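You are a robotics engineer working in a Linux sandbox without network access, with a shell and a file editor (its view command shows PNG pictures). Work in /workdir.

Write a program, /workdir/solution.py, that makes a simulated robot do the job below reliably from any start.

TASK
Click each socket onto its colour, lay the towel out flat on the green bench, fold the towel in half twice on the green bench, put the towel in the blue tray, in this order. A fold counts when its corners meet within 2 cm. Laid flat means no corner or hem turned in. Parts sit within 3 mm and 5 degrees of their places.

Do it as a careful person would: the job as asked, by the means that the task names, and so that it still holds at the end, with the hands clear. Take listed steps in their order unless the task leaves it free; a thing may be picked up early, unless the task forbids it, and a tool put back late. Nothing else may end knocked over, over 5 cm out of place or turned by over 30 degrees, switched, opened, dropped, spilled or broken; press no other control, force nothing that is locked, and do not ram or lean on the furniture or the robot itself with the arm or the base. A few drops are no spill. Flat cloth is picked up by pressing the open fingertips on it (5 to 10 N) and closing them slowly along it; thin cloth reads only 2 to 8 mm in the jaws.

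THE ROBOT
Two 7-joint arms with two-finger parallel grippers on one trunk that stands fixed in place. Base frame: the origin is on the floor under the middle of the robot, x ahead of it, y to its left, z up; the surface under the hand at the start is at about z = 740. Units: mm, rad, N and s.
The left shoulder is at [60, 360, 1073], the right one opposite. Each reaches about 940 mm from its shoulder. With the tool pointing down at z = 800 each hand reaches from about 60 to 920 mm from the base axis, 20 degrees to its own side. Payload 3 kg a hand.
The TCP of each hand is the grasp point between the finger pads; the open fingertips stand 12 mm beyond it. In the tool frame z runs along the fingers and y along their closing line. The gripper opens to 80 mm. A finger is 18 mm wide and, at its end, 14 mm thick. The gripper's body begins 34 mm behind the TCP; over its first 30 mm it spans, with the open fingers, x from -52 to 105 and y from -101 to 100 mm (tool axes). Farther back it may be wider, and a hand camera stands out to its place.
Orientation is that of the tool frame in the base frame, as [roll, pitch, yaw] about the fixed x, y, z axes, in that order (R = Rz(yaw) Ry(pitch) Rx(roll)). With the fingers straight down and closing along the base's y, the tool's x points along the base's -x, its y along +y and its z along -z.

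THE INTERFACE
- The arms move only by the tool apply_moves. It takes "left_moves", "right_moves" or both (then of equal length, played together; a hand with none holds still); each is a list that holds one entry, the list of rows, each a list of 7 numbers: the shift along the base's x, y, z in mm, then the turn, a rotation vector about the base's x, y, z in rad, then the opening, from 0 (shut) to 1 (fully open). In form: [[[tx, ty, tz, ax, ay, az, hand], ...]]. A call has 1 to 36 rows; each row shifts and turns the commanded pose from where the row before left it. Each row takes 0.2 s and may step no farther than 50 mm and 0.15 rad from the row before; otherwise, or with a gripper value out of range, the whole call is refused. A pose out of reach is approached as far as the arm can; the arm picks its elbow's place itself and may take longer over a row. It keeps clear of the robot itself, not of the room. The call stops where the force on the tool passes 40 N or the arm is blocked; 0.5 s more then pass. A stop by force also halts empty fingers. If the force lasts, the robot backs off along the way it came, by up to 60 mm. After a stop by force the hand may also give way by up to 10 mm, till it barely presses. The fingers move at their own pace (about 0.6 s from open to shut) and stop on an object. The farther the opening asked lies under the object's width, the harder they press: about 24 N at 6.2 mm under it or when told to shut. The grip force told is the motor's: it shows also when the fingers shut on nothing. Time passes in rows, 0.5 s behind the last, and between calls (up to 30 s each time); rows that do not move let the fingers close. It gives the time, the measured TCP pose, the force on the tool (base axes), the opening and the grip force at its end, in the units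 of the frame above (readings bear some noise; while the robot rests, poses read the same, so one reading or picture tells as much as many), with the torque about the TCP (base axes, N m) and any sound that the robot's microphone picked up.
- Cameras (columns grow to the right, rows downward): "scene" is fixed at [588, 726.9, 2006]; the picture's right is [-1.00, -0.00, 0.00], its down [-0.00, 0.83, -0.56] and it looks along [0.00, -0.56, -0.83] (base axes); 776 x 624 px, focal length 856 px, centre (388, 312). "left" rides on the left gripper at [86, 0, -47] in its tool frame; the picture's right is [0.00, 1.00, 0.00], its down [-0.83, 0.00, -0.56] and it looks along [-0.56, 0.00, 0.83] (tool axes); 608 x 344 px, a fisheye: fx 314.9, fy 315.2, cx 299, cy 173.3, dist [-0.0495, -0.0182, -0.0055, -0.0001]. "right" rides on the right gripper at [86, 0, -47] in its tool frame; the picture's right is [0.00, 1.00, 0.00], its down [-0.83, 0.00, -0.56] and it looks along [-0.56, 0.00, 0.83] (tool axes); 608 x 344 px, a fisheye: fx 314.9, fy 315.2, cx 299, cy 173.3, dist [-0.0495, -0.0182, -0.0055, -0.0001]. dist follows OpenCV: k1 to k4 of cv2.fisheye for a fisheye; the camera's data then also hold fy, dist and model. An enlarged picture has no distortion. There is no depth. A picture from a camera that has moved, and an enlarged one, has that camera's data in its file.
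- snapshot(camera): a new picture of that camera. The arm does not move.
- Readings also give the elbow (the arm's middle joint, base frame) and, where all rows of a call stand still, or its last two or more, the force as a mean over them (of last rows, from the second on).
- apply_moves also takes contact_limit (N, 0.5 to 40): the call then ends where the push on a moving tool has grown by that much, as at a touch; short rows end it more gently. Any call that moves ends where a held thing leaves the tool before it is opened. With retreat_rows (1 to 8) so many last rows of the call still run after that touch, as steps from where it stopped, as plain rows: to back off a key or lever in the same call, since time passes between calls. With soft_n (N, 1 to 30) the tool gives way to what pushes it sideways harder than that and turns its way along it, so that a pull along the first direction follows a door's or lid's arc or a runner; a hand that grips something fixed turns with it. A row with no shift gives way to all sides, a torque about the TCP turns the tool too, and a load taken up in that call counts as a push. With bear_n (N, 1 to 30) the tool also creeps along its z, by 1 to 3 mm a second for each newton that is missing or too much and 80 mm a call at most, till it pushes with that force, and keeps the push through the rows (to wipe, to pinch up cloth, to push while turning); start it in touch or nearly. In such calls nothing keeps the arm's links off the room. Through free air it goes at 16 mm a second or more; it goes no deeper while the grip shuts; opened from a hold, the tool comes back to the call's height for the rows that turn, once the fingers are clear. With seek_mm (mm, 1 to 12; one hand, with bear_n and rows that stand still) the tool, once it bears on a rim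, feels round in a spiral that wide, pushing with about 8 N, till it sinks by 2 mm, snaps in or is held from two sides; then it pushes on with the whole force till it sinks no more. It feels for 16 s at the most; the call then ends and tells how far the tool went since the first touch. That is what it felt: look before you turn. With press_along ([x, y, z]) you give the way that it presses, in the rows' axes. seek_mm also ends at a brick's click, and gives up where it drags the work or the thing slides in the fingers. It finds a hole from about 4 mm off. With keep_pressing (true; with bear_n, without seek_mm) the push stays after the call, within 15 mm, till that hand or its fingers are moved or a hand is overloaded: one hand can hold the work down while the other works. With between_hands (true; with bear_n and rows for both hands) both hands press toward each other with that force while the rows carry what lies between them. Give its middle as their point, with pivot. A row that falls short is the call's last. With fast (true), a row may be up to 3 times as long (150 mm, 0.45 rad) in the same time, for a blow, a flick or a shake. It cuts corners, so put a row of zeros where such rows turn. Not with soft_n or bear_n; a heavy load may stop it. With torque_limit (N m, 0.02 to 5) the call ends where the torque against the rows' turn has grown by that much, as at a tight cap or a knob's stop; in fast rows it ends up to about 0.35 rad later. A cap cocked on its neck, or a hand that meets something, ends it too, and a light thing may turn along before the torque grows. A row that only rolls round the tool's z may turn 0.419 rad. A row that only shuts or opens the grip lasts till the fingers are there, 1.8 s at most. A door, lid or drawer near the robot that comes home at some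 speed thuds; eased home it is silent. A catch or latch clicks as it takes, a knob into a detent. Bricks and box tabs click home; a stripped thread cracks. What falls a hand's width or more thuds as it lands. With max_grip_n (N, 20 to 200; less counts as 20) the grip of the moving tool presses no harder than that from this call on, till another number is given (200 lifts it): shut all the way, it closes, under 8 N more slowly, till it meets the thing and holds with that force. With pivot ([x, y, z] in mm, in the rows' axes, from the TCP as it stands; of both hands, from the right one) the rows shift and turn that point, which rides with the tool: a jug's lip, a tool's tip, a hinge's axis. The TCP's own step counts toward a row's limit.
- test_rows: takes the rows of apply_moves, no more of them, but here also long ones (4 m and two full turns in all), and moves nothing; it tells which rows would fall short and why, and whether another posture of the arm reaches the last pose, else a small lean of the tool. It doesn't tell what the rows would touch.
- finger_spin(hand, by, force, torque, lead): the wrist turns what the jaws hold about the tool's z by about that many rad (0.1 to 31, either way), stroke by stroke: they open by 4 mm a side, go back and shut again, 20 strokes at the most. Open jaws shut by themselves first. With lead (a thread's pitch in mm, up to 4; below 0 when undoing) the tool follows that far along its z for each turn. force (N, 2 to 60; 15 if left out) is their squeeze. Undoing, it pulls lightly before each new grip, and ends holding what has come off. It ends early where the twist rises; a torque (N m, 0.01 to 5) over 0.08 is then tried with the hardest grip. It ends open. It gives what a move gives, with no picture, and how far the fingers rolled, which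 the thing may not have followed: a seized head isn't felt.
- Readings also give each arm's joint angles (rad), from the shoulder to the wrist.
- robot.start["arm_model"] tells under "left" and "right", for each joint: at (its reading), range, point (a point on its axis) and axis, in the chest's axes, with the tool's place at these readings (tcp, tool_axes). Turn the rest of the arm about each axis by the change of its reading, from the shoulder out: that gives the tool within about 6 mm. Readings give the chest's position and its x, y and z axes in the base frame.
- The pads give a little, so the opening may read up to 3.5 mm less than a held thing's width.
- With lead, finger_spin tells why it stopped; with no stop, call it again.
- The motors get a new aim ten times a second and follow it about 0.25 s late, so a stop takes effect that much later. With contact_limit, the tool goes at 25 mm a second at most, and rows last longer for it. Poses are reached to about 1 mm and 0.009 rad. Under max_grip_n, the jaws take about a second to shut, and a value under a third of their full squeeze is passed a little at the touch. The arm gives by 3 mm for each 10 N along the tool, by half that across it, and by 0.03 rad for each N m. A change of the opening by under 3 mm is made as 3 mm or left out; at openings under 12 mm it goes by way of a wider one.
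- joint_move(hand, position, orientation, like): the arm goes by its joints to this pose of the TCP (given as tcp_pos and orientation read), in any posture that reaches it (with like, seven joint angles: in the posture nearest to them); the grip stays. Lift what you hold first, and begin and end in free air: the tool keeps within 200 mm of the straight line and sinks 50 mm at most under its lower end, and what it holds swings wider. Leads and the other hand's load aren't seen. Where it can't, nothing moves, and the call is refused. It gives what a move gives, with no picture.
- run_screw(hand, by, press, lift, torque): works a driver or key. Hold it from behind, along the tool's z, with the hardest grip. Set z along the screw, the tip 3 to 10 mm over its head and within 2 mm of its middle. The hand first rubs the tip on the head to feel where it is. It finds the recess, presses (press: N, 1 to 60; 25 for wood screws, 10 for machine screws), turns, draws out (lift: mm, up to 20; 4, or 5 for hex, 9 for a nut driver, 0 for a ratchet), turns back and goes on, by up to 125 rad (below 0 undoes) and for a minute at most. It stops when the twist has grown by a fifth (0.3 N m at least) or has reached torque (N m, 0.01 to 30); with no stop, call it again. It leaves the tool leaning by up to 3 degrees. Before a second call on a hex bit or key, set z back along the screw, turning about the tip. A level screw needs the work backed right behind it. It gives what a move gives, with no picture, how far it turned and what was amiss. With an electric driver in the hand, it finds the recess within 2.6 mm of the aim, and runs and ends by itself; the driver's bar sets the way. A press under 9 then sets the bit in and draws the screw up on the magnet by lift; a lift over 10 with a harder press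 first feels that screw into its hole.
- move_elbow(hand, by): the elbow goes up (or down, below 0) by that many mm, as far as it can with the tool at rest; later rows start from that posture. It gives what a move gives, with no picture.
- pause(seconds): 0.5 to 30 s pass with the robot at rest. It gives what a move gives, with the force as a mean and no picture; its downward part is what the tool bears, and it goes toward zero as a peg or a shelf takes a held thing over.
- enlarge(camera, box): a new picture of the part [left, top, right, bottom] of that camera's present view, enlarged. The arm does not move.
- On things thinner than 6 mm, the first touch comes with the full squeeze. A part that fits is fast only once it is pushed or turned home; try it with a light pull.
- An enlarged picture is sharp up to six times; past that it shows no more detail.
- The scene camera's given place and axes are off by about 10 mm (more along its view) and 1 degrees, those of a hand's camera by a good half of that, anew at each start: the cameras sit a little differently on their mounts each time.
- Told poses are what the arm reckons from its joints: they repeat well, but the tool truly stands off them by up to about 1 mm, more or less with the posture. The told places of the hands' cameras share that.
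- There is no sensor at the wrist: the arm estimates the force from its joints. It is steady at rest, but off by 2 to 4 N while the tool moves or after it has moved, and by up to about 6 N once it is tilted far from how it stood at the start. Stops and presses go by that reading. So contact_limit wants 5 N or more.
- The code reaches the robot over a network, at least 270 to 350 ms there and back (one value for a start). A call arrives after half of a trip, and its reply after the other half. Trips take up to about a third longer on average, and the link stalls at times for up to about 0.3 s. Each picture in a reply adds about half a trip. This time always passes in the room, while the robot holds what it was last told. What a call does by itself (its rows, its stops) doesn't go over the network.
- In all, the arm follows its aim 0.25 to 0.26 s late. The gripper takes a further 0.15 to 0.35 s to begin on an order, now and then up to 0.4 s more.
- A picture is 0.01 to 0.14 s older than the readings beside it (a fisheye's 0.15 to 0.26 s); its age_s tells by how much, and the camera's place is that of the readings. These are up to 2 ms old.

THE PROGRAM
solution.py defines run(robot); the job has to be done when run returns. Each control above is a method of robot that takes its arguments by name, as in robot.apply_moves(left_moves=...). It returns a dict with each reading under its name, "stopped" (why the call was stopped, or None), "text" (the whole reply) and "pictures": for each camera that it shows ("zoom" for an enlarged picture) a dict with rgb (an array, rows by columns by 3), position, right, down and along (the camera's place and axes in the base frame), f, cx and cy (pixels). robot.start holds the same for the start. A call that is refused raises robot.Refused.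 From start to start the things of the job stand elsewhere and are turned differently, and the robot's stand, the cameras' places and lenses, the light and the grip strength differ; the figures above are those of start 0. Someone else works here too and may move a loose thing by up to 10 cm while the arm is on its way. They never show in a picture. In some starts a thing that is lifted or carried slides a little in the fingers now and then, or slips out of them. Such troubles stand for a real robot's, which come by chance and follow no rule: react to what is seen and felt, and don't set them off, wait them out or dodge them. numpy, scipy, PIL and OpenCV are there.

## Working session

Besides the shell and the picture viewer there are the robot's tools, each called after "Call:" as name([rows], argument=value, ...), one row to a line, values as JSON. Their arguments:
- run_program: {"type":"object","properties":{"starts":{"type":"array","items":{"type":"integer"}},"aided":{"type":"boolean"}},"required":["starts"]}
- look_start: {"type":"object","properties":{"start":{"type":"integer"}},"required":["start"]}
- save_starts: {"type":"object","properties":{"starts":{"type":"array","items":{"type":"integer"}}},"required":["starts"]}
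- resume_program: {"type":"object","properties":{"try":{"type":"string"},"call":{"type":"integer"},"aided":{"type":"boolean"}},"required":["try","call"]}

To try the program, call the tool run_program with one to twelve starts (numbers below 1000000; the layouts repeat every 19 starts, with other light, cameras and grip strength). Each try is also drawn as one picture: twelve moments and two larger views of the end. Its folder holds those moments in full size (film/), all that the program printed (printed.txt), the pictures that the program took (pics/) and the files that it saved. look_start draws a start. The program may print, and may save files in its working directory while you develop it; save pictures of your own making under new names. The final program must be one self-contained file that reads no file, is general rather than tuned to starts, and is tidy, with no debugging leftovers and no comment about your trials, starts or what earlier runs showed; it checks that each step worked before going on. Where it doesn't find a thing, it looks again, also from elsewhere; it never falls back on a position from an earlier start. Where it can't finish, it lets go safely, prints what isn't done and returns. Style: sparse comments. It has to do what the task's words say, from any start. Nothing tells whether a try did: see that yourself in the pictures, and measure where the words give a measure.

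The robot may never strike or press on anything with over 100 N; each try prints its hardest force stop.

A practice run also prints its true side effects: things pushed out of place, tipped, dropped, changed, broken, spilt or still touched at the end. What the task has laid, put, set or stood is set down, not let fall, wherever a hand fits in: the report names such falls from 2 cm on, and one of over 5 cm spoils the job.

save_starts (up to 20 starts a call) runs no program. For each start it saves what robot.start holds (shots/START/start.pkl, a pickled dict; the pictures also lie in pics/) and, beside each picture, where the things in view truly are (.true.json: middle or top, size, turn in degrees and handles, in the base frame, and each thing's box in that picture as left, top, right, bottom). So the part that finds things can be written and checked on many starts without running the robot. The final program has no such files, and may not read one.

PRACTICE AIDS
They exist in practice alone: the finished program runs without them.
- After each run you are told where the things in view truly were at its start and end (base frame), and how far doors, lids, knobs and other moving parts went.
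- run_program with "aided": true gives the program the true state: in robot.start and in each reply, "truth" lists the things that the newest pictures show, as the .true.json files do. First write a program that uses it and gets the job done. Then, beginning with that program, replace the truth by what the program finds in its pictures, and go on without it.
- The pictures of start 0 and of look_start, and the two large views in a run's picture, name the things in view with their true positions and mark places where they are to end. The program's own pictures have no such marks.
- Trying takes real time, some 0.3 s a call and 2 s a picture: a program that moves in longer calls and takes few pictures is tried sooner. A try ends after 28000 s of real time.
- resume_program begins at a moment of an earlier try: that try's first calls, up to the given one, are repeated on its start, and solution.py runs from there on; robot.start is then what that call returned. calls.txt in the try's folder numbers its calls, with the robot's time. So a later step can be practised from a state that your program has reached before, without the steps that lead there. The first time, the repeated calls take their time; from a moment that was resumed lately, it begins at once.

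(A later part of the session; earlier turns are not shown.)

Call:
run_program(starts=[437,438,439,440,441,443,444,445,448,449,451,454], aided=true)

```text
start 437: the program ran to its end; ended at 718 s after 378 calls; force stops 0; side effects: none; picture: runs/078_start437/film.png
truly, at the start (base frame, mm): socket rail middle [511.0, 109.0, 763.0], turned 93.0 degrees; banded socket middle [442.0, 174.0, 768.0], turned 19.0 degrees; banded socket middle [523.0, 249.0, 768.0], turned -172.0 degrees; banded socket middle [349.0, 233.0, 768.0], turned 80.0 degrees; banded socket middle [554.0, 168.0, 768.0], turned 155.0 degrees; banded socket middle [617.0, 246.0, 768.0], turned 58.0 degrees; banded socket middle [310.0, 221.0, 768.0], turned -10.0 degrees; banded socket middle [373.0, 178.0, 768.0], turned -160.0 degrees; banded socket middle [299.0, 295.0, 754.0], turned -175.0 degrees; towel middle [445.0, -216.0, 759.0], its own corners [[482.0, -239.0, 741.0], [529.0, -127.0, 743.0], [366.0, -178.0, 741.0], [393.0, -355.0, 748.0]], 29% lying open; green bench top [670.0, -160.0, 740.0], turned -90.0 degrees; towel tray top [487.0, -468.0, 744.0], turned -84.0 degrees; socket board middle [467.0, 175.0, 746.0], turned -90.0 degrees; blue tray middle [487.0, -468.0, 755.0], turned -84.0 degrees
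truly, at the end (base frame, mm): socket rail middle [511.0, 108.0, 763.0], turned 93.0 degrees; banded socket middle [654.0, 115.0, 782.0], turned 33.0 degrees; banded socket middle [618.0, 113.0, 782.0], turned -156.0 degrees; banded socket middle [581.0, 112.0, 782.0], turned 102.0 degrees; banded socket middle [543.0, 110.0, 782.0], turned -160.0 degrees; banded socket middle [503.0, 108.0, 782.0], turned 77.0 degrees; banded socket middle [462.0, 106.0, 782.0], turned 10.0 degrees; banded socket middle [418.0, 104.0, 782.0], turned -141.0 degrees; banded socket middle [371.0, 101.0, 782.0], turned 138.0 degrees; towel middle [491.0, -468.0, 749.0], its own corners [[570.0, -366.0, 745.0], [571.0, -379.0, 752.0], [567.0, -368.0, 752.0], [565.0, -369.0, 747.0]], 25% lying open; green bench top [670.0, -160.0, 740.0], turned -90.0 degrees; towel tray top [486.0, -466.0, 744.0], turned -85.0 degrees; blue tray middle [486.0, -466.0, 755.0], turned -85.0 degrees

start 438: the program ran to its end; ended at 879 s after 454 calls; force stops 1, the hardest at 40 N; side effects: none; picture: runs/078_start438/film.png
truly, at the start (base frame, mm): socket rail middle [508.0, 73.0, 763.0], turned 87.0 degrees; banded socket middle [380.0, 153.0, 768.0], turned -46.0 degrees; banded socket middle [473.0, 164.0, 768.0], turned 34.0 degrees; banded socket middle [287.0, 255.0, 749.0], turned 16.0 degrees; banded socket middle [486.0, 235.0, 768.0], turned -100.0 degrees; banded socket middle [599.0, 256.0, 768.0], turned 48.0 degrees; banded socket middle [328.0, 136.0, 768.0], turned -19.0 degrees; banded socket middle [560.0, 173.0, 768.0], turned 158.0 degrees; banded socket middle [427.0, 160.0, 768.0], turned -8.0 degrees; towel middle [481.0, -207.0, 759.0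], its own corners [[507.0, -233.0, 741.0], [554.0, -121.0, 746.0], [446.0, -127.0, 741.0], [407.0, -338.0, 754.0]], 30% lying open; green bench top [670.0, -160.0, 740.0], turned -90.0 degrees; towel tray top [443.0, -479.0, 744.0], turned -102.0 degrees; socket board middle [461.0, 155.0, 746.0], turned -82.0 degrees; blue tray middle [443.0, -479.0, 755.0], turned -102.0 degrees
truly, at the end (base frame, mm): socket rail middle [506.0, 73.0, 763.0], turned 86.0 degrees; banded socket middle [650.0, 66.0, 783.0], turned -28.0 degrees; banded socket middle [613.0, 67.0, 782.0], turned 49.0 degrees; banded socket middle [576.0, 69.0, 782.0], turned 28.0 degrees; banded socket middle [538.0, 72.0, 782.0], turned -87.0 degrees; banded socket middle [498.0, 74.0, 782.0], turned 64.0 degrees; banded socket middle [456.0, 77.0, 782.0], turned -5.0 degrees; banded socket middle [412.0, 79.0, 782.0], turned 168.0 degrees; banded socket middle [366.0, 82.0, 783.0], turned 14.0 degrees; towel middle [452.0, -482.0, 749.0], its own corners [[555.0, -409.0, 745.0], [548.0, -428.0, 758.0], [555.0, -407.0, 752.0], [553.0, -408.0, 747.0]], 25% lying open; green bench top [670.0, -160.0, 740.0], turned -90.0 degrees; towel tray top [445.0, -482.0, 744.0], turned -101.0 degrees; blue tray middle [445.0, -482.0, 755.0], turned -101.0 degrees

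start 439: the program ran to its end; ended at 1250 s after 750 calls; force stops 0; side effects: none; picture: runs/078_start439/film.png
truly, at the start (base frame, mm): socket rail middle [572.0, 67.0, 762.0], turned -97.0 degrees; banded socket middle [508.0, 159.0, 768.0], turned -169.0 degrees; banded socket middle [552.0, 249.0, 768.0], turned 40.0 degrees; banded socket middle [368.0, 245.0, 768.0], turned -154.0 degrees; banded socket middle [513.0, 227.0, 768.0], turned 58.0 degrees; banded socket middle [471.0, 163.0, 768.0], turned -65.0 degrees; banded socket middle [306.0, 188.0, 768.0], turned -114.0 degrees; banded socket middle [423.0, 287.0, 753.0], turned -1.0 degrees; banded socket middle [363.0, 138.0, 768.0], turned 154.0 degrees; towel middle [466.0, -168.0, 760.0], its own corners [[490.0, -194.0, 741.0], [544.0, -95.0, 750.0], [424.0, -86.0, 741.0], [405.0, -312.0, 769.0]], 28% lying open; green bench top [670.0, -160.0, 740.0], turned -90.0 degrees; towel tray top [447.0, -415.0, 744.0], turned -91.0 degrees; socket board middle [469.0, 167.0, 746.0], turned -91.0 degrees; blue tray middle [447.0, -415.0, 755.0], turned -91.0 degrees
truly, at the end (base frame, mm): socket rail middle [571.0, 60.0, 760.0], turned -95.0 degrees; banded socket middle [550.0, 167.0, 768.0], turned -157.0 degrees; banded socket middle [609.0, 207.0, 768.0], turned 31.0 degrees; banded socket middle [501.0, 62.0, 779.0], turned -171.0 degrees; banded socket middle [539.0, 59.0, 779.0], turned 69.0 degrees; banded socket middle [578.0, 55.0, 778.0], turned -53.0 degrees; banded socket middle [620.0, 52.0, 777.0], turned -103.0 degrees; banded socket middle [664.0, 48.0, 776.0], turned 49.0 degrees; banded socket middle [711.0, 44.0, 776.0], turned 161.0 degrees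; towel middle [466.0, -168.0, 760.0], its own corners [[490.0, -194.0, 741.0], [544.0, -95.0, 750.0], [424.0, -86.0, 741.0], [405.0, -312.0, 769.0]], 28% lying open; green bench top [670.0, -160.0, 740.0], turned -90.0 degrees; towel tray top [447.0, -415.0, 744.0], turned -91.0 degrees; socket board middle [469.0, 168.0, 746.0], turned -91.0 degrees; blue tray middle [447.0, -415.0, 755.0], turned -91.0 degrees

start 440: the program ran to its end; ended at 957 s after 460 calls; force stops 1, the hardest at 40 N; side effects: none; picture: runs/078_start440/film.png
truly, at the start (base frame, mm): socket rail middle [465.0, 112.0, 763.0], turned -90.0 degrees; banded socket middle [504.0, 254.0, 768.0], turned 75.0 degrees; banded socket middle [570.0, 194.0, 768.0], turned 88.0 degrees; banded socket middle [275.0, 211.0, 749.0], turned 67.0 degrees; banded socket middle [442.0, 228.0, 768.0], turned -1.0 degrees; banded socket middle [480.0, 220.0, 768.0], turned -88.0 degrees; banded socket middle [409.0, 185.0, 768.0], turned -11.0 degrees; banded socket middle [311.0, 254.0, 768.0], turned -117.0 degrees; banded socket middle [373.0, 244.0, 768.0], turned 21.0 degrees; towel middle [434.0, -137.0, 765.0], its own corners [[455.0, -172.0, 741.0], [519.0, -80.0, 745.0], [405.0, -52.0, 741.0], [366.0, -241.0, 741.0]], 21% lying open; green bench top [670.0, -160.0, 740.0], turned -90.0 degrees; towel tray top [505.0, -515.0, 744.0], turned -94.0 degrees; socket board middle [465.0, 170.0, 746.0], turned -90.0 degrees; blue tray middle [505.0, -515.0, 755.0], turned -94.0 degrees
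truly, at the end (base frame, mm): socket rail middle [466.0, 113.0, 763.0], turned -90.0 degrees; banded socket middle [323.0, 113.0, 782.0], turned 92.0 degrees; banded socket middle [359.0, 113.0, 782.0], turned 105.0 degrees; banded socket middle [396.0, 113.0, 782.0], turned -88.0 degrees; banded socket middle [434.0, 113.0, 782.0], turned 16.0 degrees; banded socket middle [474.0, 113.0, 782.0], turned -79.0 degrees; banded socket middle [516.0, 113.0, 782.0], turned 6.0 degrees; banded socket middle [560.0, 113.0, 782.0], turned -101.0 degrees; banded socket middle [607.0, 113.0, 782.0], turned 37.0 degrees; towel middle [498.0, -510.0, 750.0], its own corners [[585.0, -421.0, 746.0], [592.0, -427.0, 746.0], [594.0, -443.0, 749.0], [584.0, -419.0, 748.0]], 25% lying open; green bench top [670.0, -160.0, 740.0], turned -90.0 degrees; towel tray top [504.0, -513.0, 744.0], turned -95.0 degrees; blue tray middle [504.0, -513.0, 755.0], turned -95.0 degrees

start 441: the program ran to its end; ended at 1255 s after 573 calls; force stops 1, the hardest at 40 N; side effects: towel tray was pushed out of place; picture: runs/078_start441/film.png
truly, at the start (base frame, mm): socket rail middle [569.0, 243.0, 763.0], turned -87.0 degrees; banded socket middle [532.0, 304.0, 768.0], turned 173.0 degrees; banded socket middle [628.0, 431.0, 748.0], turned 1.0 degrees; banded socket middle [425.0, 311.0, 768.0], turned -70.0 degrees; banded socket middle [446.0, 351.0, 768.0], turned -159.0 degrees; banded socket middle [721.0, 376.0, 768.0], turned -176.0 degrees; banded socket middle [406.0, 359.0, 768.0], turned -88.0 degrees; banded socket middle [606.0, 336.0, 768.0], turned -67.0 degrees; banded socket middle [547.0, 383.0, 768.0], turned 80.0 degrees; towel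 middle [607.0, -27.0, 760.0], its own corners [[644.0, -54.0, 741.0], [656.0, 58.0, 755.0], [557.0, 36.0, 741.0], [592.0, -166.0, 741.0]], 25% lying open; green bench top [770.0, -10.0, 740.0], turned -90.0 degrees; towel tray top [612.0, -366.0, 744.0], turned -97.0 degrees; socket board middle [566.0, 301.0, 746.0], turned -87.0 degrees; blue tray middle [612.0, -366.0, 755.0], turned -97.0 degrees
truly, at the end (base frame, mm): socket rail middle [571.0, 242.0, 763.0], turned -87.0 degrees; banded socket middle [428.0, 235.0, 782.0], turned -165.0 degrees; banded socket middle [464.0, 237.0, 782.0], turned 123.0 degrees; banded socket middle [501.0, 239.0, 782.0], turned -50.0 degrees; banded socket middle [539.0, 241.0, 782.0], turned -139.0 degrees; banded socket middle [579.0, 243.0, 782.0], turned -157.0 degrees; banded socket middle [621.0, 245.0, 782.0], turned -69.0 degrees; banded socket middle [665.0, 248.0, 782.0], turned -48.0 degrees; banded socket middle [712.0, 250.0, 782.0], turned 100.0 degrees; towel middle [575.0, -49.0, 745.0], its own corners [[580.0, 75.0, 741.0], [589.0, 76.0, 741.0], [601.0, 81.0, 744.0], [603.0, 61.0, 741.0]], 27% lying open; green bench top [770.0, -10.0, 740.0], turned -90.0 degrees; towel tray top [587.0, -443.0, 744.0], turned -90.0 degrees; socket board middle [567.0, 301.0, 746.0], turned -87.0 degrees

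start 443: the program ran to its end; ended at 695 s after 372 calls; force stops 0; side effects: none; picture: runs/078_start443/film.png
truly, at the start (base frame, mm): socket rail middle [539.0, 119.0, 760.0], turned 92.0 degrees; banded socket middle [453.0, 232.0, 768.0], turned -76.0 degrees; banded socket middle [642.0, 242.0, 768.0], turned -127.0 degrees; banded socket middle [362.0, 258.0, 768.0], turned -24.0 degrees; banded socket middle [535.0, 288.0, 768.0], turned -90.0 degrees; banded socket middle [594.0, 240.0, 768.0], turned -142.0 degrees; banded socket middle [412.0, 258.0, 768.0], turned 71.0 degrees; banded socket middle [542.0, 236.0, 768.0], turned 123.0 degrees; banded socket middle [665.0, 353.0, 754.0], turned -168.0 degrees; towel middle [516.0, -120.0, 760.0], its own corners [[540.0, -144.0, 741.0], [595.0, -45.0, 749.0], [485.0, -46.0, 741.0], [437.0, -253.0, 742.0]], 27% lying open; green bench top [720.0, -110.0, 740.0], turned -90.0 degrees; towel tray top [485.0, -439.0, 744.0], turned -94.0 degrees; socket board middle [515.0, 220.0, 746.0], turned -90.0 degrees; blue tray middle [485.0, -439.0, 755.0], turned -94.0 degrees
truly, at the end (base frame, mm): socket rail middle [539.0, 115.0, 759.0], turned 90.0 degrees; banded socket middle [682.0, 109.0, 776.0], turned -60.0 degrees; banded socket middle [647.0, 108.0, 777.0], turned -111.0 degrees; banded socket middle [609.0, 109.0, 776.0], turned -9.0 degrees; banded socket middle [571.0, 109.0, 776.0], turned -73.0 degrees; banded socket middle [531.0, 109.0, 777.0], turned -122.0 degrees; banded socket middle [490.0, 109.0, 777.0], turned 87.0 degrees; banded socket middle [445.0, 109.0, 777.0], turned 142.0 degrees; banded socket middle [398.0, 109.0, 776.0], turned -147.0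 degrees; towel middle [486.0, -435.0, 749.0], its own corners [[571.0, -341.0, 747.0], [570.0, -341.0, 749.0], [577.0, -361.0, 754.0], [575.0, -343.0, 745.0]], 25% lying open; green bench top [720.0, -110.0, 740.0], turned -90.0 degrees; towel tray top [485.0, -438.0, 744.0], turned -93.0 degrees; blue tray middle [485.0, -438.0, 755.0], turned -93.0 degrees

start 444: the program ran to its end; ended at 818 s after 412 calls; force stops 1, the hardest at 40 N; side effects: none; picture: runs/078_start444/film.png
truly, at the start (base frame, mm): socket rail middle [557.0, 156.0, 763.0], turned -97.0 degrees; banded socket middle [556.0, 210.0, 768.0], turned 107.0 degrees; banded socket middle [682.0, 209.0, 768.0], turned -20.0 degrees; banded socket middle [636.0, 276.0, 768.0], turned 40.0 degrees; banded socket middle [676.0, 288.0, 768.0], turned -67.0 degrees; banded socket middle [722.0, 249.0, 768.0], turned -139.0 degrees; banded socket middle [627.0, 209.0, 768.0], turned -10.0 degrees; banded socket middle [399.0, 252.0, 768.0], turned -150.0 degrees; banded socket middle [548.0, 288.0, 768.0], turned 127.0 degrees; towel middle [534.0, -50.0, 761.0], its own corners [[547.0, -87.0, 741.0], [635.0, -8.0, 742.0], [557.0, 22.0, 741.0], [451.0, -161.0, 743.0]], 21% lying open; green bench top [770.0, -110.0, 740.0], turned -90.0 degrees; towel tray top [578.0, -475.0, 744.0], turned -117.0 degrees; socket board middle [565.0, 214.0, 746.0], turned -97.0 degrees; blue tray middle [578.0, -475.0, 755.0], turned -117.0 degrees
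truly, at the end (base frame, mm): socket rail middle [558.0, 156.0, 763.0], turned -97.0 degrees; banded socket middle [416.0, 174.0, 782.0], turned 165.0 degrees; banded socket middle [452.0, 170.0, 782.0], turned -10.0 degrees; banded socket middle [489.0, 165.0, 782.0], turned 50.0 degrees; banded socket middle [526.0, 160.0, 782.0], turned -58.0 degrees; banded socket middle [566.0, 155.0, 782.0], turned -129.0 degrees; banded socket middle [608.0, 150.0, 782.0], turned 25.0 degrees; banded socket middle [651.0, 144.0, 782.0], turned -140.0 degrees; banded socket middle [698.0, 138.0, 782.0], turned 136.0 degrees; towel middle [582.0, -473.0, 750.0], its own corners [[698.0, -432.0, 754.0], [691.0, -448.0, 758.0], [705.0, -434.0, 745.0], [700.0, -432.0, 753.0]], 25% lying open; green bench top [770.0, -110.0, 740.0], turned -90.0 degrees; towel tray top [575.0, -474.0, 744.0], turned -118.0 degrees; blue tray middle [575.0, -474.0, 755.0], turned -118.0 degrees

start 445: the program ran to its end; ended at 1036 s after 484 calls; force stops 0; side effects: none; picture: runs/078_start445/film.png
truly, at the start (base frame, mm): socket rail middle [530.0, 171.0, 763.0], turned -86.0 degrees; banded socket middle [654.0, 311.0, 768.0], turned -67.0 degrees; banded socket middle [584.0, 243.0, 768.0], turned -169.0 degrees; banded socket middle [455.0, 341.0, 749.0], turned 173.0 degrees; banded socket middle [523.0, 311.0, 768.0], turned 80.0 degrees; banded socket middle [414.0, 241.0, 768.0], turned -178.0 degrees; banded socket middle [468.0, 245.0, 768.0], turned -106.0 degrees; banded socket middle [537.0, 247.0, 768.0], turned -105.0 degrees; banded socket middle [363.0, 229.0, 768.0], turned 33.0 degrees; towel middle [508.0, -52.0, 761.0], its own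 corners [[525.0, -86.0, 741.0], [611.0, -30.0, 751.0], [531.0, 43.0, 741.0], [410.0, -160.0, 741.0]], 25% lying open; green bench top [720.0, -110.0, 740.0], turned -90.0 degrees; towel tray top [496.0, -450.0, 744.0], turned -96.0 degrees; socket board middle [526.0, 229.0, 746.0], turned -86.0 degrees; blue tray middle [496.0, -450.0, 755.0], turned -96.0 degrees
truly, at the end (base frame, mm): socket rail middle [531.0, 170.0, 763.0], turned -86.0 degrees; banded socket middle [388.0, 160.0, 782.0], turned -47.0 degrees; banded socket middle [424.0, 162.0, 782.0], turned -153.0 degrees; banded socket middle [461.0, 165.0, 782.0], turned 5.0 degrees; banded socket middle [499.0, 168.0, 782.0], turned 103.0 degrees; banded socket middle [539.0, 170.0, 782.0], turned -159.0 degrees; banded socket middle [581.0, 173.0, 782.0], turned -85.0 degrees; banded socket middle [624.0, 176.0, 782.0], turned -84.0 degrees; banded socket middle [671.0, 180.0, 782.0], turned 56.0 degrees; towel middle [496.0, -461.0, 750.0], its own corners [[595.0, -386.0, 745.0], [590.0, -381.0, 755.0], [589.0, -384.0, 751.0], [591.0, -387.0, 747.0]], 24% lying open; green bench top [720.0, -110.0, 740.0], turned -90.0 degrees; towel tray top [495.0, -451.0, 744.0], turned -96.0 degrees; blue tray middle [495.0, -451.0, 755.0], turned -96.0 degrees

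start 448: the program ran to its end; ended at 821 s after 412 calls; force stops 0; side effects: none; picture: runs/078_start448/film.png
truly, at the start (base frame, mm): socket rail middle [587.0, 112.0, 763.0], turned -95.0 degrees; banded socket middle [359.0, 159.0, 768.0], turned 157.0 degrees; banded socket middle [582.0, 246.0, 768.0], turned -52.0 degrees; banded socket middle [602.0, 299.0, 749.0], turned 2.0 degrees; banded socket middle [670.0, 240.0, 768.0], turned 39.0 degrees; banded socket middle [437.0, 179.0, 768.0], turned -89.0 degrees; banded socket middle [383.0, 92.0, 768.0], turned 4.0 degrees; banded socket middle [522.0, 301.0, 753.0], turned 1.0 degrees; banded socket middle [422.0, 245.0, 768.0], turned 36.0 degrees; towel middle [523.0, -182.0, 760.0], its own corners [[551.0, -214.0, 741.0], [598.0, -88.0, 745.0], [502.0, -104.0, 741.0], [431.0, -320.0, 743.0]], 31% lying open; green bench top [720.0, -160.0, 740.0], turned -90.0 degrees; towel tray top [461.0, -510.0, 744.0], turned -89.0 degrees; socket board middle [525.0, 172.0, 746.0], turned -87.0 degrees
truly, at the end (base frame, mm): socket rail middle [589.0, 112.0, 763.0], turned -95.0 degrees; banded socket middle [446.0, 124.0, 782.0], turned 163.0 degrees; banded socket middle [482.0, 121.0, 782.0], turned -39.0 degrees; banded socket middle [519.0, 118.0, 782.0], turned -153.0 degrees; banded socket middle [557.0, 115.0, 782.0], turned 51.0 degrees; banded socket middle [597.0, 111.0, 782.0], turned -42.0 degrees; banded socket middle [638.0, 108.0, 782.0], turned 13.0 degrees; banded socket middle [682.0, 104.0, 782.0], turned 117.0 degrees; banded socket middle [729.0, 100.0, 782.0], turned 48.0 degrees; towel middle [465.0, -521.0, 749.0], its own corners [[547.0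, -427.0, 747.0], [549.0, -428.0, 748.0], [550.0, -431.0, 757.0], [555.0, -436.0, 745.0]], 25% lying open; green bench top [720.0, -160.0, 740.0], turned -90.0 degrees; towel tray top [463.0, -509.0, 744.0], turned -89.0 degrees; blue tray middle [463.0, -509.0, 755.0], turned -89.0 degrees

start 449: the program ran to its end; ended at 1257 s after 641 calls; force stops 0; side effects: towel tray was pushed out of place; shop towel is still touched; picture: runs/078_start449/film.png
truly, at the start (base frame, mm): socket rail middle [565.0, 262.0, 763.0], turned -90.0 degrees; banded socket middle [462.0, 336.0, 768.0], turned 36.0 degrees; banded socket middle [661.0, 420.0, 756.0], turned 141.0 degrees; banded socket middle [523.0, 403.0, 768.0], turned -17.0 degrees; banded socket middle [564.0, 388.0, 768.0], turned 135.0 degrees; banded socket middle [674.0, 348.0, 768.0], turned -11.0 degrees; banded socket middle [501.0, 340.0, 768.0], turned 178.0 degrees; banded socket middle [592.0, 338.0, 768.0], turned 162.0 degrees; banded socket middle [474.0, 450.0, 754.0], turned 6.0 degrees; towel middle [560.0, 15.0, 761.0], its own corners [[579.0, -23.0, 741.0], [658.0, 60.0, 743.0], [544.0, 85.0, 741.0], [452.0, -111.0, 741.0]], 29% lying open; green bench top [770.0, -10.0, 740.0], turned -90.0 degrees; towel tray top [566.0, -374.0, 744.0], turned -56.0 degrees; socket board middle [565.0, 320.0, 746.0], turned -90.0 degrees
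truly, at the end (base frame, mm): socket rail middle [568.0, 263.0, 763.0], turned -90.0 degrees; banded socket middle [426.0, 263.0, 782.0], turned 56.0 degrees; banded socket middle [461.0, 263.0, 782.0], turned -123.0 degrees; banded socket middle [499.0, 263.0, 782.0], turned 1.0 degrees; banded socket middle [536.0, 263.0, 782.0], turned 152.0 degrees; banded socket middle [576.0, 263.0, 782.0], turned 7.0 degrees; banded socket middle [619.0, 262.0, 782.0], turned -164.0 degrees; banded socket middle [662.0, 262.0, 782.0], turned 179.0 degrees; banded socket middle [709.0, 266.0, 782.0], turned -53.0 degrees; towel middle [691.0, -50.0, 746.0], its own corners [[679.0, 109.0, 743.0], [588.0, 116.0, 750.0], [621.0, -246.0, 741.0], [610.0, -170.0, 742.0]], 48% lying open; green bench top [770.0, -10.0, 740.0], turned -90.0 degrees; towel tray top [591.0, -412.0, 744.0], turned -90.0 degrees; blue tray middle [591.0, -412.0, 755.0], turned -90.0 degrees; socket board middle [566.0, 320.0, 746.0], turned -90.0 degrees

start 451: the program ran to its end; ended at 617 s after 326 calls; force stops 0; side effects: none; picture: runs/078_start451/film.png
truly, at the start (base frame, mm): socket rail middle [480.0, 125.0, 763.0], turned -90.0 degrees; banded socket middle [557.0, 181.0, 768.0], turned -86.0 degrees; banded socket middle [536.0, 243.0, 768.0], turned 33.0 degrees; banded socket middle [326.0, 215.0, 768.0], turned 79.0 degrees; banded socket middle [420.0, 231.0, 768.0], turned 112.0 degrees; banded socket middle [619.0, 203.0, 768.0], turned -90.0 degrees; banded socket middle [483.0, 207.0, 768.0], turned -166.0 degrees; banded socket middle [622.0, 254.0, 768.0], turned -24.0 degrees; banded socket middle [375.0, 197.0, 768.0], turned -107.0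 degrees; towel middle [420.0, -139.0, 760.0], its own corners [[458.0, -167.0, 741.0], [490.0, -46.0, 741.0], [372.0, -78.0, 751.0], [394.0, -301.0, 741.0]], 31% lying open; green bench top [670.0, -160.0, 740.0], turned -90.0 degrees; towel tray top [475.0, -482.0, 744.0], turned -86.0 degrees; socket board middle [479.0, 183.0, 746.0], turned -90.0 degrees; blue tray middle [475.0, -482.0, 755.0], turned -86.0 degrees
truly, at the end (base frame, mm): socket rail middle [481.0, 125.0, 763.0], turned -90.0 degrees; banded socket middle [338.0, 124.0, 782.0], turned -34.0 degrees; banded socket middle [374.0, 125.0, 782.0], turned 51.0 degrees; banded socket middle [411.0, 125.0, 782.0], turned 96.0 degrees; banded socket middle [449.0, 125.0, 782.0], turned 128.0 degrees; banded socket middle [489.0, 125.0, 782.0], turned -73.0 degrees; banded socket middle [531.0, 125.0, 782.0], turned -149.0 degrees; banded socket middle [575.0, 126.0, 782.0], turned -8.0 degrees; banded socket middle [622.0, 126.0, 782.0], turned -90.0 degrees; towel middle [471.0, -470.0, 749.0], its own corners [[550.0, -372.0, 747.0], [550.0, -371.0, 748.0], [559.0, -391.0, 748.0], [555.0, -377.0, 745.0]], 26% lying open; green bench top [670.0, -160.0, 740.0], turned -90.0 degrees; towel tray top [474.0, -476.0, 744.0], turned -86.0 degrees; blue tray middle [474.0, -476.0, 755.0], turned -86.0 degrees

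start 454: the program ran to its end; ended at 910 s after 472 calls; force stops 0; side effects: none; picture: runs/078_start454/film.png
truly, at the start (base frame, mm): socket rail middle [504.0, 252.0, 763.0], turned -92.0 degrees; banded socket middle [517.0, 322.0, 768.0], turned -40.0 degrees; banded socket middle [434.0, 360.0, 768.0], turned 19.0 degrees; banded socket middle [396.0, 328.0, 768.0], turned -27.0 degrees; banded socket middle [389.0, 387.0, 768.0], turned 73.0 degrees; banded socket middle [478.0, 347.0, 768.0], turned 81.0 degrees; banded socket middle [436.0, 312.0, 768.0], turned 86.0 degrees; banded socket middle [613.0, 440.0, 753.0], turned 163.0 degrees; banded socket middle [348.0, 394.0, 768.0], turned 88.0 degrees; towel middle [555.0, -10.0, 761.0], its own corners [[595.0, -40.0, 741.0], [623.0, 81.0, 742.0], [509.0, 64.0, 741.0], [540.0, -153.0, 741.0]], 25% lying open; green bench top [720.0, -10.0, 740.0], turned -90.0 degrees; towel tray top [560.0, -373.0, 744.0], turned -80.0 degrees; socket board middle [507.0, 310.0, 746.0], turned -92.0 degrees; blue tray middle [560.0, -373.0, 755.0], turned -80.0 degrees
truly, at the end (base frame, mm): socket rail middle [505.0, 252.0, 763.0], turned -92.0 degrees; banded socket middle [362.0, 258.0, 782.0], turned -24.0 degrees; banded socket middle [398.0, 256.0, 782.0], turned 31.0 degrees; banded socket middle [435.0, 255.0, 782.0], turned -15.0 degrees; banded socket middle [473.0, 253.0, 782.0], turned 88.0 degrees; banded socket middle [513.0, 252.0, 782.0], turned 95.0 degrees; banded socket middle [555.0, 250.0, 782.0], turned 144.0 degrees; banded socket middle [599.0, 249.0, 782.0], turned -1.0 degrees; banded socket middle [646.0, 247.0, 782.0], turned 103.0 degrees;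 towel middle [560.0, -371.0, 749.0], its own corners [[630.0, -267.0, 746.0], [630.0, -266.0, 747.0], [641.0, -287.0, 750.0], [635.0, -272.0, 745.0]], 25% lying open; green bench top [720.0, -10.0, 740.0], turned -90.0 degrees; towel tray top [559.0, -374.0, 744.0], turned -79.0 degrees; blue tray middle [559.0, -374.0, 755.0], turned -79.0 degrees; socket board middle [507.0, 310.0, 746.0], turned -92.0 degrees
```

```bash
cd /workdir; grep -h "real time" runs/078_*/log.txt | tr '\n' ' '; echo; python3 dev/br.py '078_*' | cut -c1-420; python3 dev/pk.py '078_*' all | cut -c1-200
```

```text
real time 1173.29 real time 1435.20 real time 1354.24 real time 1547.74 real time 2108.90 real time 1086.10 real time 1270.30 real time 1752.14 real time 1274.13 real time 1921.32 real time 994.32 real time 1387.47 
start437 !<a hand did not get through: stop> SOCKETS done 360.40 [.40] S [.53] S [.91] N [.01] F1@562 [.51] F2 p4.2 a6.5 [.25] TOW s11.5 TRAY END@692
start438 !<the socket is not on its stud> !<the socket is not where it was> !<the socket is not on its stud> !<the socket is not in the fingers> SOCKETS done 485.60 [.28] S [.58] S [.85] S [.01] F1@700 [.51] F2 p3.9 a6.2 [.25] TOW s6.6 TRAY END@853
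start439 !<the socket is not where it was> HARD CAP
start440 SOCKETS done 406.80 [.20] o [.43] S [.51] o [.42] S [.66] S [.88] N [.90] S [.01] F1@793 [.50] F2 p3.8 a4.0 [.25] TOW s7.2 TRAY END@929
start441 SOCKETS done 350.80 [.23] S [.54] S [.99] str362 [.01] N [.99] str361 [.01] F1@615 [.51] F2 p3.4 a4.9 [.25] TOW s6.5 TRAY !<the towel does not lie neatly in> [.15] o [.23] S [.33] S [.91] sweep11 sweep53 [.01] N [.91] sweep14 [.92] N [.99] str356 [.02] F1@1121 [.52] F2 p2.3 p3.4 a4.6 [.25] !<the second fold is not neat> HARD CAP
start443 !<the socket is not where it was> SOCKETS done 381.20 [.25] S [.68] S [.00] str363 [.02] F1@532 [.51] F2 p4.2 a4.7 [.25] TOW s8.6 TRAY END@663
start444 SOCKETS done 294.90 [.20] S [.61] S [.00] sweep21 [.00] N [.99] sweep40 [.99] sweep43 [.99] N [.01] F1@667 [.52] F2 p4.2 a4.8 [.25] TOW s8.4 TRAY END@791
start445 SOCKETS done 329.70 [.24] S [.59] S [.99] N [.01] F1@518 [.51] F2 p4.2 a5.6 [.25] TOW s12.9 TRAY !<the towel does not lie neatly in> [.11] o [.18] o [.32] S [.61] S [.01] F1@879 [.51] F2 p4.2 a7.3 [.25] TOW s14.7 TRAY END@1005
start448 SOCKETS done 376.30 [.30] S [.61] S [.77] S !<the towel slipped out of the fin> [.35] S [.00] str361 [.02] F1@652 [.51] F2 p5.4 a4.5 [.25] TOW s6.7 TRAY END@794
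start449 !<a hand did not get through: stop> !<the socket is not on its stud> SOCKETS done 577.60 [.28] S [.48] S [.95] str363 str345 [.97] sweep12 [.98] str361 [.99] N [.97] sweep34 [.92] sweep22 [.93] N [.98] str363 [.99] F1@984 [.51] F2 MOVED [.51] F2 MOVED [.51] F2 MOVED [.51] !<the towel does not lie still> [.51] drag [.51] o [.30] drag [.35] S [.50] o HARD CAP
start451 SOCKETS done 280.50 [.30] S [.62] S [.01] F1@444 [.52] F2 p4.0 a4.6 [.24] TOW s8.6 TRAY END@591
start454 SOCKETS done 351.30 [.22] S [.60] S [.89] str329 str334 [.87] sweep11 [.90] str330 str337 [.88] N [.95] sweep61 sweep11 [.95] str352 [.99] N [.00] F1@740 [.51] F2 p4.2 a4.5 [.24] TOW s9.0 TRAY END@880
437 104 (4.20) u [-1  4  1 -4] v [ 2 -2 -4  4] z [4 4 1 1] max 10 pairs 9 [191 183 186 187] [6 3 3 5]
      tray u [-9  3  2  4] v [ 2 -1 -3  3] z [12 12  7  5] max 14 pairs 14 [190 176 181 184] [3 2 2 3]
438 126 (3.90) u [ 0  7  1 -8] v [-2 -1 -2  5] z [11  8  2  1] max 17 pairs 14 [190 182 184 181] [7 3 4 6]
      tray u [-15   6   5   5] v [-2  2 -1  2] z [18 13  7  5] max 24 pairs 24 [189 176 173 182] [4 4 2 2]
440 120 (3.80) u [  1   7   3 -11] v [ 4 -4 -4  5] z [3 4 2 1] max 20 pairs 17 [192 179 186 188] [8 8 3 4]
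      tray u [-15   8   6   1] v [ 5 -5 -4  3] z [8 8 6 6] max 25 pairs 25 [195 184 185 179] [12  2  6  2]
441 106 (3.40) u [ -1   4   6 -10] v [ 3 -3 -4  4] z [6 5 2 1] max 17 pairs 17 [192 179 185 182] [6 7 3 3]
      tray u [-19   7   7   5] v [10 -3 -4 -3] z [ 9 10  6  5] max 27 pairs 26 [181 183 150 200] [ 4  9 10 13]
441 158 (2.30) (3.40) u [  2   5   9 -16] v [ 11  -2 -10   1] z [4 1 1 1] max 26 pairs 26 [204 175 184 189] [10 17 18  3]
443 105 (4.20) u [  2   4   4 -11] v [ 3 -4 -4  4] z [11  4  2  1] max 17 pairs 17 [191 180 183 184] [6 3 4 3]
      tray u [-14   5   5   3] v [ 4 -4 -3  2] z [14  9  7  5] max 21 pairs 21 [193 170 177 185] [6 4 3 3]
444 110 (4.20) u [ 1  4  4 -9] v [-2 -3 -1  6] z [17  7  6  1] max 20 pairs 20 [194 184 186 181] [9 5 3 2]
      tray u [-14   4   5   6] v [-1 -2  0  4] z [18 14 14  5] max 24 pairs 24 [191 168 176 188] [4 4 0 5]
445 97 (4.20) u [ 1  3  2 -5] v [ 1 -6  1  4] z [4 3 1 1] max 12 pairs 7 [192 183 183 180] [5 4 3 5]
      tray u [ 1 -1  0  0] v [ 2 -4  0  1] z [9 8 7 5] max 5 pairs 5 [191 168 176 162] [4 5 5 5]
445 133 (4.20) u [ 2  4  0 -6] v [ 0 -5 -2  7] z [13  6  1  2] max 15 pairs 15 [193 183 185 184] [10  3  4  5]
      tray u [ 4  0 -3 -1] v [-2 -3  0  4] z [15 11  7  5] max 12 pairs 12 [193 173 173 166] [7 6 5 1]
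448 108 (5.40) u [  6   5   4 -14] v [ 1 -3 -4  6] z [9 3 1 1] max 22 pairs 22 [189 180 185 184] [4 5 5 1]
      tray u [ 0  3  3 -5] v [ 0 -1 -3  4] z [17  8  7  5] max 13 pairs 13 [190 180 179 186] [4 5 1 3]
449 159 u [ 187  186 -188 -185] v [ 1  1 -4  2] z [2 1 1 2] max 374 pairs 373 [187 375 189 371] [6 1 3 7]
449 165 u [ 187  186 -188 -185] v [ 2  1 -4  1] z [2 1 1 2] max 374 pairs 373 [187 376 189 371] [5 0 3 7]
449 171 u [ 187  186 -188 -185] v [ 1  1 -4  1] z [2 1 1 2] max 374 pairs 373 [187 377 189 372] [6 0 3 7]
451 90 (4.00) u [  3   6   3 -12] v [ 3 -3 -3  4] z [5 4 2 1] max 19 pairs 16 [189 178 182 183] [3 3 2 3]
      tray u [-12   7   6   0] v [ 5 -3 -4  2] z [9 8 7 5] max 20 pairs 20 [193 181 179 178] [9 3 3 2]
454 125 (4.20) u [  4   5   4 -13] v [ 0 -2 -3  6] z [4 2 1 1] max 20 pairs 18 [193 180 182 179] [6 4 3 0]
      tray u [-14   7   6   1] v [ 5 -4 -4  2] z [10  7  6  5] max 23 pairs 23 [173 179 181 194] [3 0 4 9]
```

```bash
cd /workdir; for r in 073 074 075; do echo == $r; grep -vE "^  #.* v0" runs/${r}_*/log.txt | cut -c1-190 | head -22; done; echo; for s in 437 438 440 443 445 448 451; do echo == $s; grep -A9 "^## tow" runs/078_start$s/log.txt | grep -E "bear|contact" | cut -c1-120; done
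```

```text
== 073
RESUMED 050_start408:127 412.00
VARIANT ({'W': 16, 'in': 25, 'from': 12, 'z': 7} {'W': 16, 'in': 25, 'from': 32, 'z': 7} {'W': 16, 'in': 25, 'from': 52, 'z': 7} {'W': 16, 'in': 25, 'from': 72, 'z': 7} {'W': 16, 'in': 25, '
  #1 t=415 2  (r [355.5,-583.8,1011.2] (2 1 -1) 79.80 0)  
  #3 t=420 19  (r [718.7,-663.6,1011.7] (-1 -1 0) 79.80 0)  
BEFORE u (89 108 108 108) v (93 89 88 91) z (9 11 7 5) max 19
  #5 t=424 14  (r [625.5,-584.4,787.5] (1 1 -2) 16.10 0)  
  #6 t=426 4  (r [625.5,-584.8,763.6] (1 2 2) 15.70 0)  
  #7 t=427 2  (r [624.0,-585.4,817.4] (0 1 -3) 16.10 0)  
AFTER u (83 103 103 103) v (95 90 90 93) z (9 11 7 5) max 20
  #9 t=429 3  (r [626.0,-565.4,788.1] (1 0 -1) 16.10 0)  
  #10 t=431 4  (r [625.4,-565.3,761.5] (1 1 3) 16.10 0)  
  #11 t=432 2  (r [624.7,-565.4,818.7] (2 1 -3) 16.10 0)  
AFTER u (83 103 103 103) v (95 90 90 93) z (9 11 7 5) max 20
  #13 t=434 3  (r [625.6,-545.0,788.7] (2 0 -2) 16.10 0)  
  #14 t=436 4  (r [625.6,-545.6,761.9] (0 1 2) 16.10 0)  
  #15 t=437 2  (r [625.1,-546.1,819.0] (2 0 -4) 16.10 0)  
AFTER u (83 103 103 103) v (95 90 90 93) z (9 11 7 5) max 20
  #17 t=439 3  (r [626.0,-524.5,788.2] (0 0 -2) 16.10 0)  
  #18 t=441 4  (r [625.9,-525.8,762.1] (0 0 0) 16.10 0)  
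  #19 t=443 2  (r [625.5,-525.3,819.2] (1 1 -1) 16.10 0)  
AFTER u (83 103 103 103) v (95 90 90 93) z (9 11 7 5) max 20
  #21 t=445 4  (r [624.4,-577.7,787.5] (0 0 -2) 16.10 0)  
== 074
RESUMED 050_start408:127 370.80
VARIANT {'W': 78, 'u': 0, 'v': 0, 'turn': 1.5707963267948966, 'to': 22, 'N': 6, 'lift': 85, 'tray': 1}
BENCH v001_uv u (-6 1 -1 -10) v (6 0 0 5) z (5 5 1 1) max 12 w 79.40
  #2 t=378 21  (l [398.5,559.9,1069.4] (0 1 -2) 80.10 0) (r [542.7,-103.6,815.2] (1 0 -2) 79.40 0)  
  #3 t=380 2  (r [542.8,-103.5,772.0] (1 1 0) 79.40 0)  
  #4 t=381 3 {'contact_limit': 9} (r [542.3,-103.5,761.5] (1 2 0) 79.40 0)  
  #5 t=386 15 {'bear_n': 6} (r [544.0,-103.7,756.2] (1 0 6) 21.00 2)  
PINCHED v002_uv u (-16 0 0 -8) v (1 0 0 6) z (6 6 1 1) max 16 w 21.00
  #8 t=390 6  (r [542.5,-104.4,838.1] (2 1 -2) 23.10 0)  
LIFTED v004_uv u (-22 0 0 -8) v (-1 0 0 6) z (6 6 1 1) max 22 w 23.10
  #11 t=395 17  (r [559.3,-518.1,845.1] (0 1 0) 23.10 0)  
OVER v006_uv u (-20 0 0 -4) v (10 0 0 9) z (6 6 1 1) max 22 w 23.10
  #13 t=398 9  (r [559.9,-520.2,762.7] (1 0 -1) 23.10 0)  
DOWN v007_uv u (-20 0 0 -4) v (10 0 0 9) z (6 6 1 1) max 22 w 23.10
  #15 t=401 15 {'bear_n': 6} (r [560.4,-520.5,756.2] (0 1 0) 40.20 0) stopped in row 8 (right hand): the force on the tool passed its limit at 40 N (the readings are from after the stop); th
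OPENED v008_uv u (-20 0 0 -4) v (10 0 0 9) z (6 6 1 1) max 22 w 40.20
  #17 t=403 3  (r [560.3,-520.3,859.7] (1 2 -3) 78.00 0)   | stops so far: 1, the hardest at 40 N
  #18 t=406 7  (r [355.4,-582.0,1011.5] (1 -1 -2) 78.00 0)   | stops so far: 1, the hardest at 40 N
END v010_uv u (-20 0 0 -4) v (10 0 0 9) z (6 6 1 1) max 22 w 78.00
real time 59.62
== 075
RESUMED 050_start408:127 370.80
BENCH v001_uv [573.0,20.0] u (-6 1 -1 -10) v (6 0 0 5) z (5 5 1 1) max 12 w 79.40
[542.2,-103.7] [0.5,-0.87] 306.00 126.00
  #2 t=381 33  (l [398.8,560.1,1069.3] (0 0 -2) 0.00 22) (r [561.8,-59.2,816.4] (1 0 -2) 0.00 22)  
  #3 t=383 2  (r [561.5,-56.7,768.7] (1 2 -1) 0.00 22)  
  #4 t=384 3 {'contact_limit': 9} (r [562.3,-58.2,758.3] (2 1 0) 0.00 22)  
  #5 t=386 4 {'bear_n': 4} (r [562.4,-57.8,756.0] (0 0 5) 0.00 22)  
  #6 t=388 4 {'bear_n': 4} (r [553.2,-41.2,755.9] (2 -1 4) 0.00 22)  
STROKE v002_uv [563.0,36.0] u (-6 1 -1 -10) v (5 0 0 5) z (5 5 1 1) max 12 w 0.00
  #8 t=390 4 {'bear_n': 4} (r [543.2,-23.9,755.8] (2 -1 3) 0.00 22)  
STROKE v003_uv [554.0,54.0] u (-6 1 -1 -10) v (6 0 0 5) z (5 6 1 1) max 12 w 0.00
  #10 t=392 2  (r [542.2,-23.9,812.3] (1 2 -2) 0.00 22)  
  #11 t=396 15  (l [399.9,560.2,1070.4] (-1 0 -2) 70.30 0) (r [482.8,-91.5,814.9] (1 1 -1) 69.60 0)  
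  #12 t=397 2  (r [483.6,-91.5,769.1] (1 3 0) 69.60 0)  
  #13 t=398 3 {'contact_limit': 9} (r [483.4,-90.4,758.3] (1 1 0) 69.60 0)  
  #14 t=400 4 {'bear_n': 5} (r [483.6,-90.1,755.9] (0 0 6) 69.60 0)  
  #15 t=406 24 {'bear_n': 5} (r [320.6,-100.0,756.0] (3 1 5) 69.60 0)  
SLID v004_uv [453.0,-9.0] u (-5 1 -1 -9) v (6 0 0 5) z (5 5 1 1) max 11 w 69.60
  #17 t=408 3  (r [319.9,-100.0,858.1] (1 1 -3) 69.60 0)  
  #18 t=412 13  (r [400.2,-560.2,1069.7] (1 1 -2) 79.80 0)  
SLID v005_uv [453.0,-9.0] u (-4 1 -1 -9) v (5 0 0 5) z (5 5 1 1) max 11 w 79.80
real time 64.32

== 437
  #358 t=669 3 {'contact_limit': 9} (r [509.2,-207.9,754.9] (0 1 1) 80.00 0)  
  #359 t=675 24 {'bear_n': 9} (r [490.6,-177.5,756.8] (2 0 10) 11.50 24)  
== 438
  #434 t=830 3 {'contact_limit': 9} (r [512.1,-243.0,754.6] (3 0 4) 76.80 0)   | stops so far: 1, the hardest at 40 N
  #435 t=836 24 {'bear_n': 9} (r [493.4,-212.3,755.1] (2 -2 11) 6.60 18)   | stops so far: 1, the hardest at 40 N
== 440
  #440 t=906 3 {'contact_limit': 9} (r [509.1,-199.7,755.0] (1 0 1) 77.00 0)   | stops so far: 1, the hardest at 40 N
  #441 t=912 24 {'bear_n': 9} (r [490.8,-171.6,755.6] (3 -2 9) 7.20 29)   | stops so far: 1, the hardest at 40 N
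== 443
  #351 t=640 3 {'contact_limit': 9} (r [562.0,-192.7,755.3] (0 0 -1) 76.70 0)  
  #352 t=645 24 {'bear_n': 9} (r [543.8,-162.2,755.8] (1 -3 10) 8.60 24)  
== 445
  #333 t=640 3 {'contact_limit': 9} (r [562.9,-159.1,755.3] (1 -2 2) 79.40 0)  
  #334 t=646 24 {'bear_n': 9} (r [544.6,-127.3,757.7] (0 2 11) 12.90 19)  
  #463 t=982 3 {'contact_limit': 9} (r [565.4,-156.8,754.9] (0 0 4) 79.40 0) stopped in row 3 (right hand): the force on
  #464 t=988 24 {'bear_n': 9} (r [547.2,-125.7,755.9] (0 -1 9) 14.70 22)  
== 448
  #392 t=771 3 {'contact_limit': 9} (r [562.0,-207.2,754.6] (-1 0 2) 79.70 0)  
  #393 t=777 24 {'bear_n': 9} (r [545.3,-176.8,755.1] (-1 -2 9) 6.70 29)  
== 451
  #306 t=568 3 {'contact_limit': 9} (r [512.3,-186.0,755.7] (1 0 1) 76.60 1)  
  #307 t=575 24 {'bear_n': 9} (r [493.9,-155.5,755.3] (2 0 9) 8.60 23)  
```

```bash
cd /workdir; grep -E "^(##|TROUBLE|track|found|judge|close|in hand|touch|pressed|stands|set down|rail|board)" runs/078_start439/log.txt | cut -c1-130 | awk 'NR<=5 || NR>60' | grep -vE "^judge" | head -90
```

```text
board [470.0,168.0] 0.00 0.63
rail [572.3,67.2,763.2] [-0.4,-15.4,55.2] 3264 [3.5,-6.2,5.2,-0.3,-0.3,0.5] [2.8,2.7,-8.3,-0.0,0.0,0.8] 0.52
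track [-0.52,-0.11,0.26] [-0.4,-15.4,55.2] 1531 0.77
board [466.8,169.0] -1.50 0.68
in hand [0.3,-0.0,22.0] [-0.7,-0.0,24.0] [-0.03,0.0,-1.0] 0.25
track [0.34,0.06,-0.02] [-0.4,-15.4,55.2] 90 0.90
touch at [-0.5,-1.0,7.5]
pressed to [-0.31,-1.2,0.65] {} True
track [0.1,-0.42,-0.01] [-0.4,-15.4,55.2] 136 0.90
## orange [368.5,246.0,774.0] [0.0,-0.0,0.0,-0.29] left True
close [-1.0,-0.25,0.0] [0.0,0.0,1.0] 0.56
in hand [-0.4,0.0,21.7] [3.8,0.0,25.2] [-0.33,0.0,-0.95] 0.28
set down [-0.09,0.41,-2.13]
stands [589.0,167.9,752.0] [0.0,0.0,1.0] 0.58
## red [552.3,249.0,774.0] [0.0,-0.0,0.0,-0.29] left True
close [-0.75,1.25,0.0] [0.0,0.0,1.0] 0.49
in hand [1.1,0.0,21.8] [2.6,-0.0,23.2] [-0.1,0.0,-1.0] 0.25
track [-0.56,-0.36,-0.01] [-0.3,-15.4,55.2] 56 0.93
touch at [0.6,-0.3,8.4]
pressed to [2.45,-0.97,0.68] {} False
pressed to [5.2,-3.3,-1.7] {'seek_mm': 4.0} False
pressed to [6.0,-3.5,-3.4] {} False
track [-1.91,-1.33,0.0] [-0.1,-15.4,55.2] 27 0.78
in hand [2.6,-0.0,23.2] [7.5,-0.0,11.3] [-0.54,0.0,-0.84] 0.18
pressed at [8.1,-0.9,-4.5]
in hand [2.6,-0.0,23.2] [9.3,0.0,14.7] [-0.57,0.0,-0.82] 0.26
set down [-0.28,-0.01,-1.09]
stands [566.2,210.7,752.0] [0.0,0.0,1.0] 0.58
## pink [508.0,159.8,774.0] [0.0,-0.0,0.0,-0.29] left True
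close [-0.25,0.5,0.0] [0.0,0.0,1.0] 0.43
in hand [0.2,-0.0,22.6] [5.4,0.0,26.3] [-0.36,-0.0,-0.93] 0.27
set down [0.66,-0.33,-3.06]
stands [530.0,146.9,752.0] [0.0,0.0,1.0] 0.46
## white [416.5,207.5,774.0] [0.0,-0.0,0.0,-0.29] left True
close [-1.25,0.75,0.0] [0.0,0.0,1.0] 0.49
in hand [-0.3,-0.0,22.2] [-0.2,0.0,23.2] [-0.04,0.0,-1.0] 0.23
track [-0.29,0.04,-0.0] [-0.2,-15.4,55.2] 60 0.85
touch at [-0.8,-0.5,8.5]
pressed to [-0.57,-0.5,0.2] {} True
track [0.25,0.27,-0.0] [-0.2,-15.4,55.2] 57 0.86
## orange [589.0,167.9,774.0] [0.0,-0.0,0.0,-0.29] left True
close [0.0,0.5,0.0] [0.0,0.0,1.0] 0.59
in hand [0.6,0.0,22.8] [0.6,0.0,23.8] [-0.03,0.0,-1.0] 0.29
track [0.11,-0.61,-0.02] [-0.2,-15.4,55.2] 51 0.94
touch at [0.3,0.4,8.4]
pressed to [-0.15,-1.23,-0.44] {} True
track [0.11,-0.33,-0.01] [-0.2,-15.4,55.2] 112 0.90
## red [566.2,210.7,774.0] [0.0,-0.0,0.0,-0.29] left True
close [-0.5,0.25,0.0] [0.0,0.0,1.0] 0.55
in hand [-0.2,0.0,22.4] [2.8,-0.0,25.8] [-0.32,0.0,-0.95] 0.27
set down [-0.47,-0.63,-2.0]
stands [588.7,188.7,752.0] [0.0,0.0,1.0] 0.56
## pink [530.0,146.9,774.0] [0.0,-0.0,0.0,-0.29] left True
close [0.0,0.25,0.0] [0.0,0.0,1.0] 0.46
in hand [0.2,-0.0,22.5] [3.2,-0.0,25.9] [-0.32,0.0,-0.95] 0.32
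set down [0.17,-0.26,-2.23]
stands [528.5,167.9,752.0] [0.0,0.0,1.0] 0.51
## purple [423.5,291.8,757.0] [-0.6,0.0,0.0,-1.57] left True
close [-0.75,-3.0,0.0] [0.03,1.0,0.0] 0.42
set down [0.48,0.44,-1.41]
stands [387.2,230.9,752.0] [0.0,0.0,1.0] 0.62
## purple [387.2,230.9,774.0] [0.0,-0.0,0.0,-0.29] left True
close [-0.5,0.25,0.0] [0.0,0.0,1.0] 0.54
in hand [0.3,0.0,21.5] [-0.6,-0.0,23.5] [-0.03,0.0,-1.0] 0.21
track [-0.24,-0.59,-0.0] [-0.1,-15.4,55.2] 55 0.82
touch at [-0.4,-0.8,8.9]
pressed to [-0.3,-0.84,3.98] {} False
pressed to [-0.26,-0.38,-0.72] {'seek_mm': 4.0} True
track [0.34,-0.62,-0.0] [-0.2,-15.4,55.2] 50 0.89
## red [588.7,188.7,774.0] [0.0,-0.0,0.0,-0.29] left True
close [-0.5,0.25,0.0] [0.0,0.0,1.0] 0.55
in hand [-0.3,0.0,22.5] [3.0,0.0,26.3] [-0.32,0.0,-0.95] 0.25
set down [-0.05,0.15,-2.42]
stands [588.7,188.2,752.0] [0.0,0.0,1.0] 0.56
## pink [528.5,167.9,774.0] [0.0,-0.0,0.0,-0.29] left True
close [-0.5,0.25,0.0] [0.0,0.0,1.0] 0.47
in hand [0.3,0.0,21.4] [5.6,0.0,23.5] [-0.33,0.0,-0.95] 0.26
set down [-0.04,-0.69,-1.66]
stands [530.0,165.9,752.0] [0.0,0.0,1.0] 0.49
## red [588.7,188.2,774.0] [0.0,-0.0,0.0,-0.29] left True
close [-0.5,0.0,0.0] [0.0,0.0,1.0] 0.54
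in hand [-0.5,0.0,22.3] [3.1,-0.0,25.4] [-0.33,0.0,-0.94] 0.27
set down [-0.09,1.3,-1.92]
stands [608.7,168.9,752.0] [0.0,0.0,1.0] 0.58
## pink [530.0,165.9,774.0] [0.0,-0.0,0.0,-0.29] left True
close [0.0,0.0,0.0] [0.0,0.0,1.0] 0.47
in hand [0.2,-0.0,22.1] [6.2,-0.0,24.4] [-0.4,-0.0,-0.92] 0.27
set down [-0.16,-0.2,-1.68]
stands [550.0,185.7,752.0] [0.0,0.0,1.0] 0.50
## red [608.7,168.9,774.0] [0.0,-0.0,0.0,-0.29] left True
```

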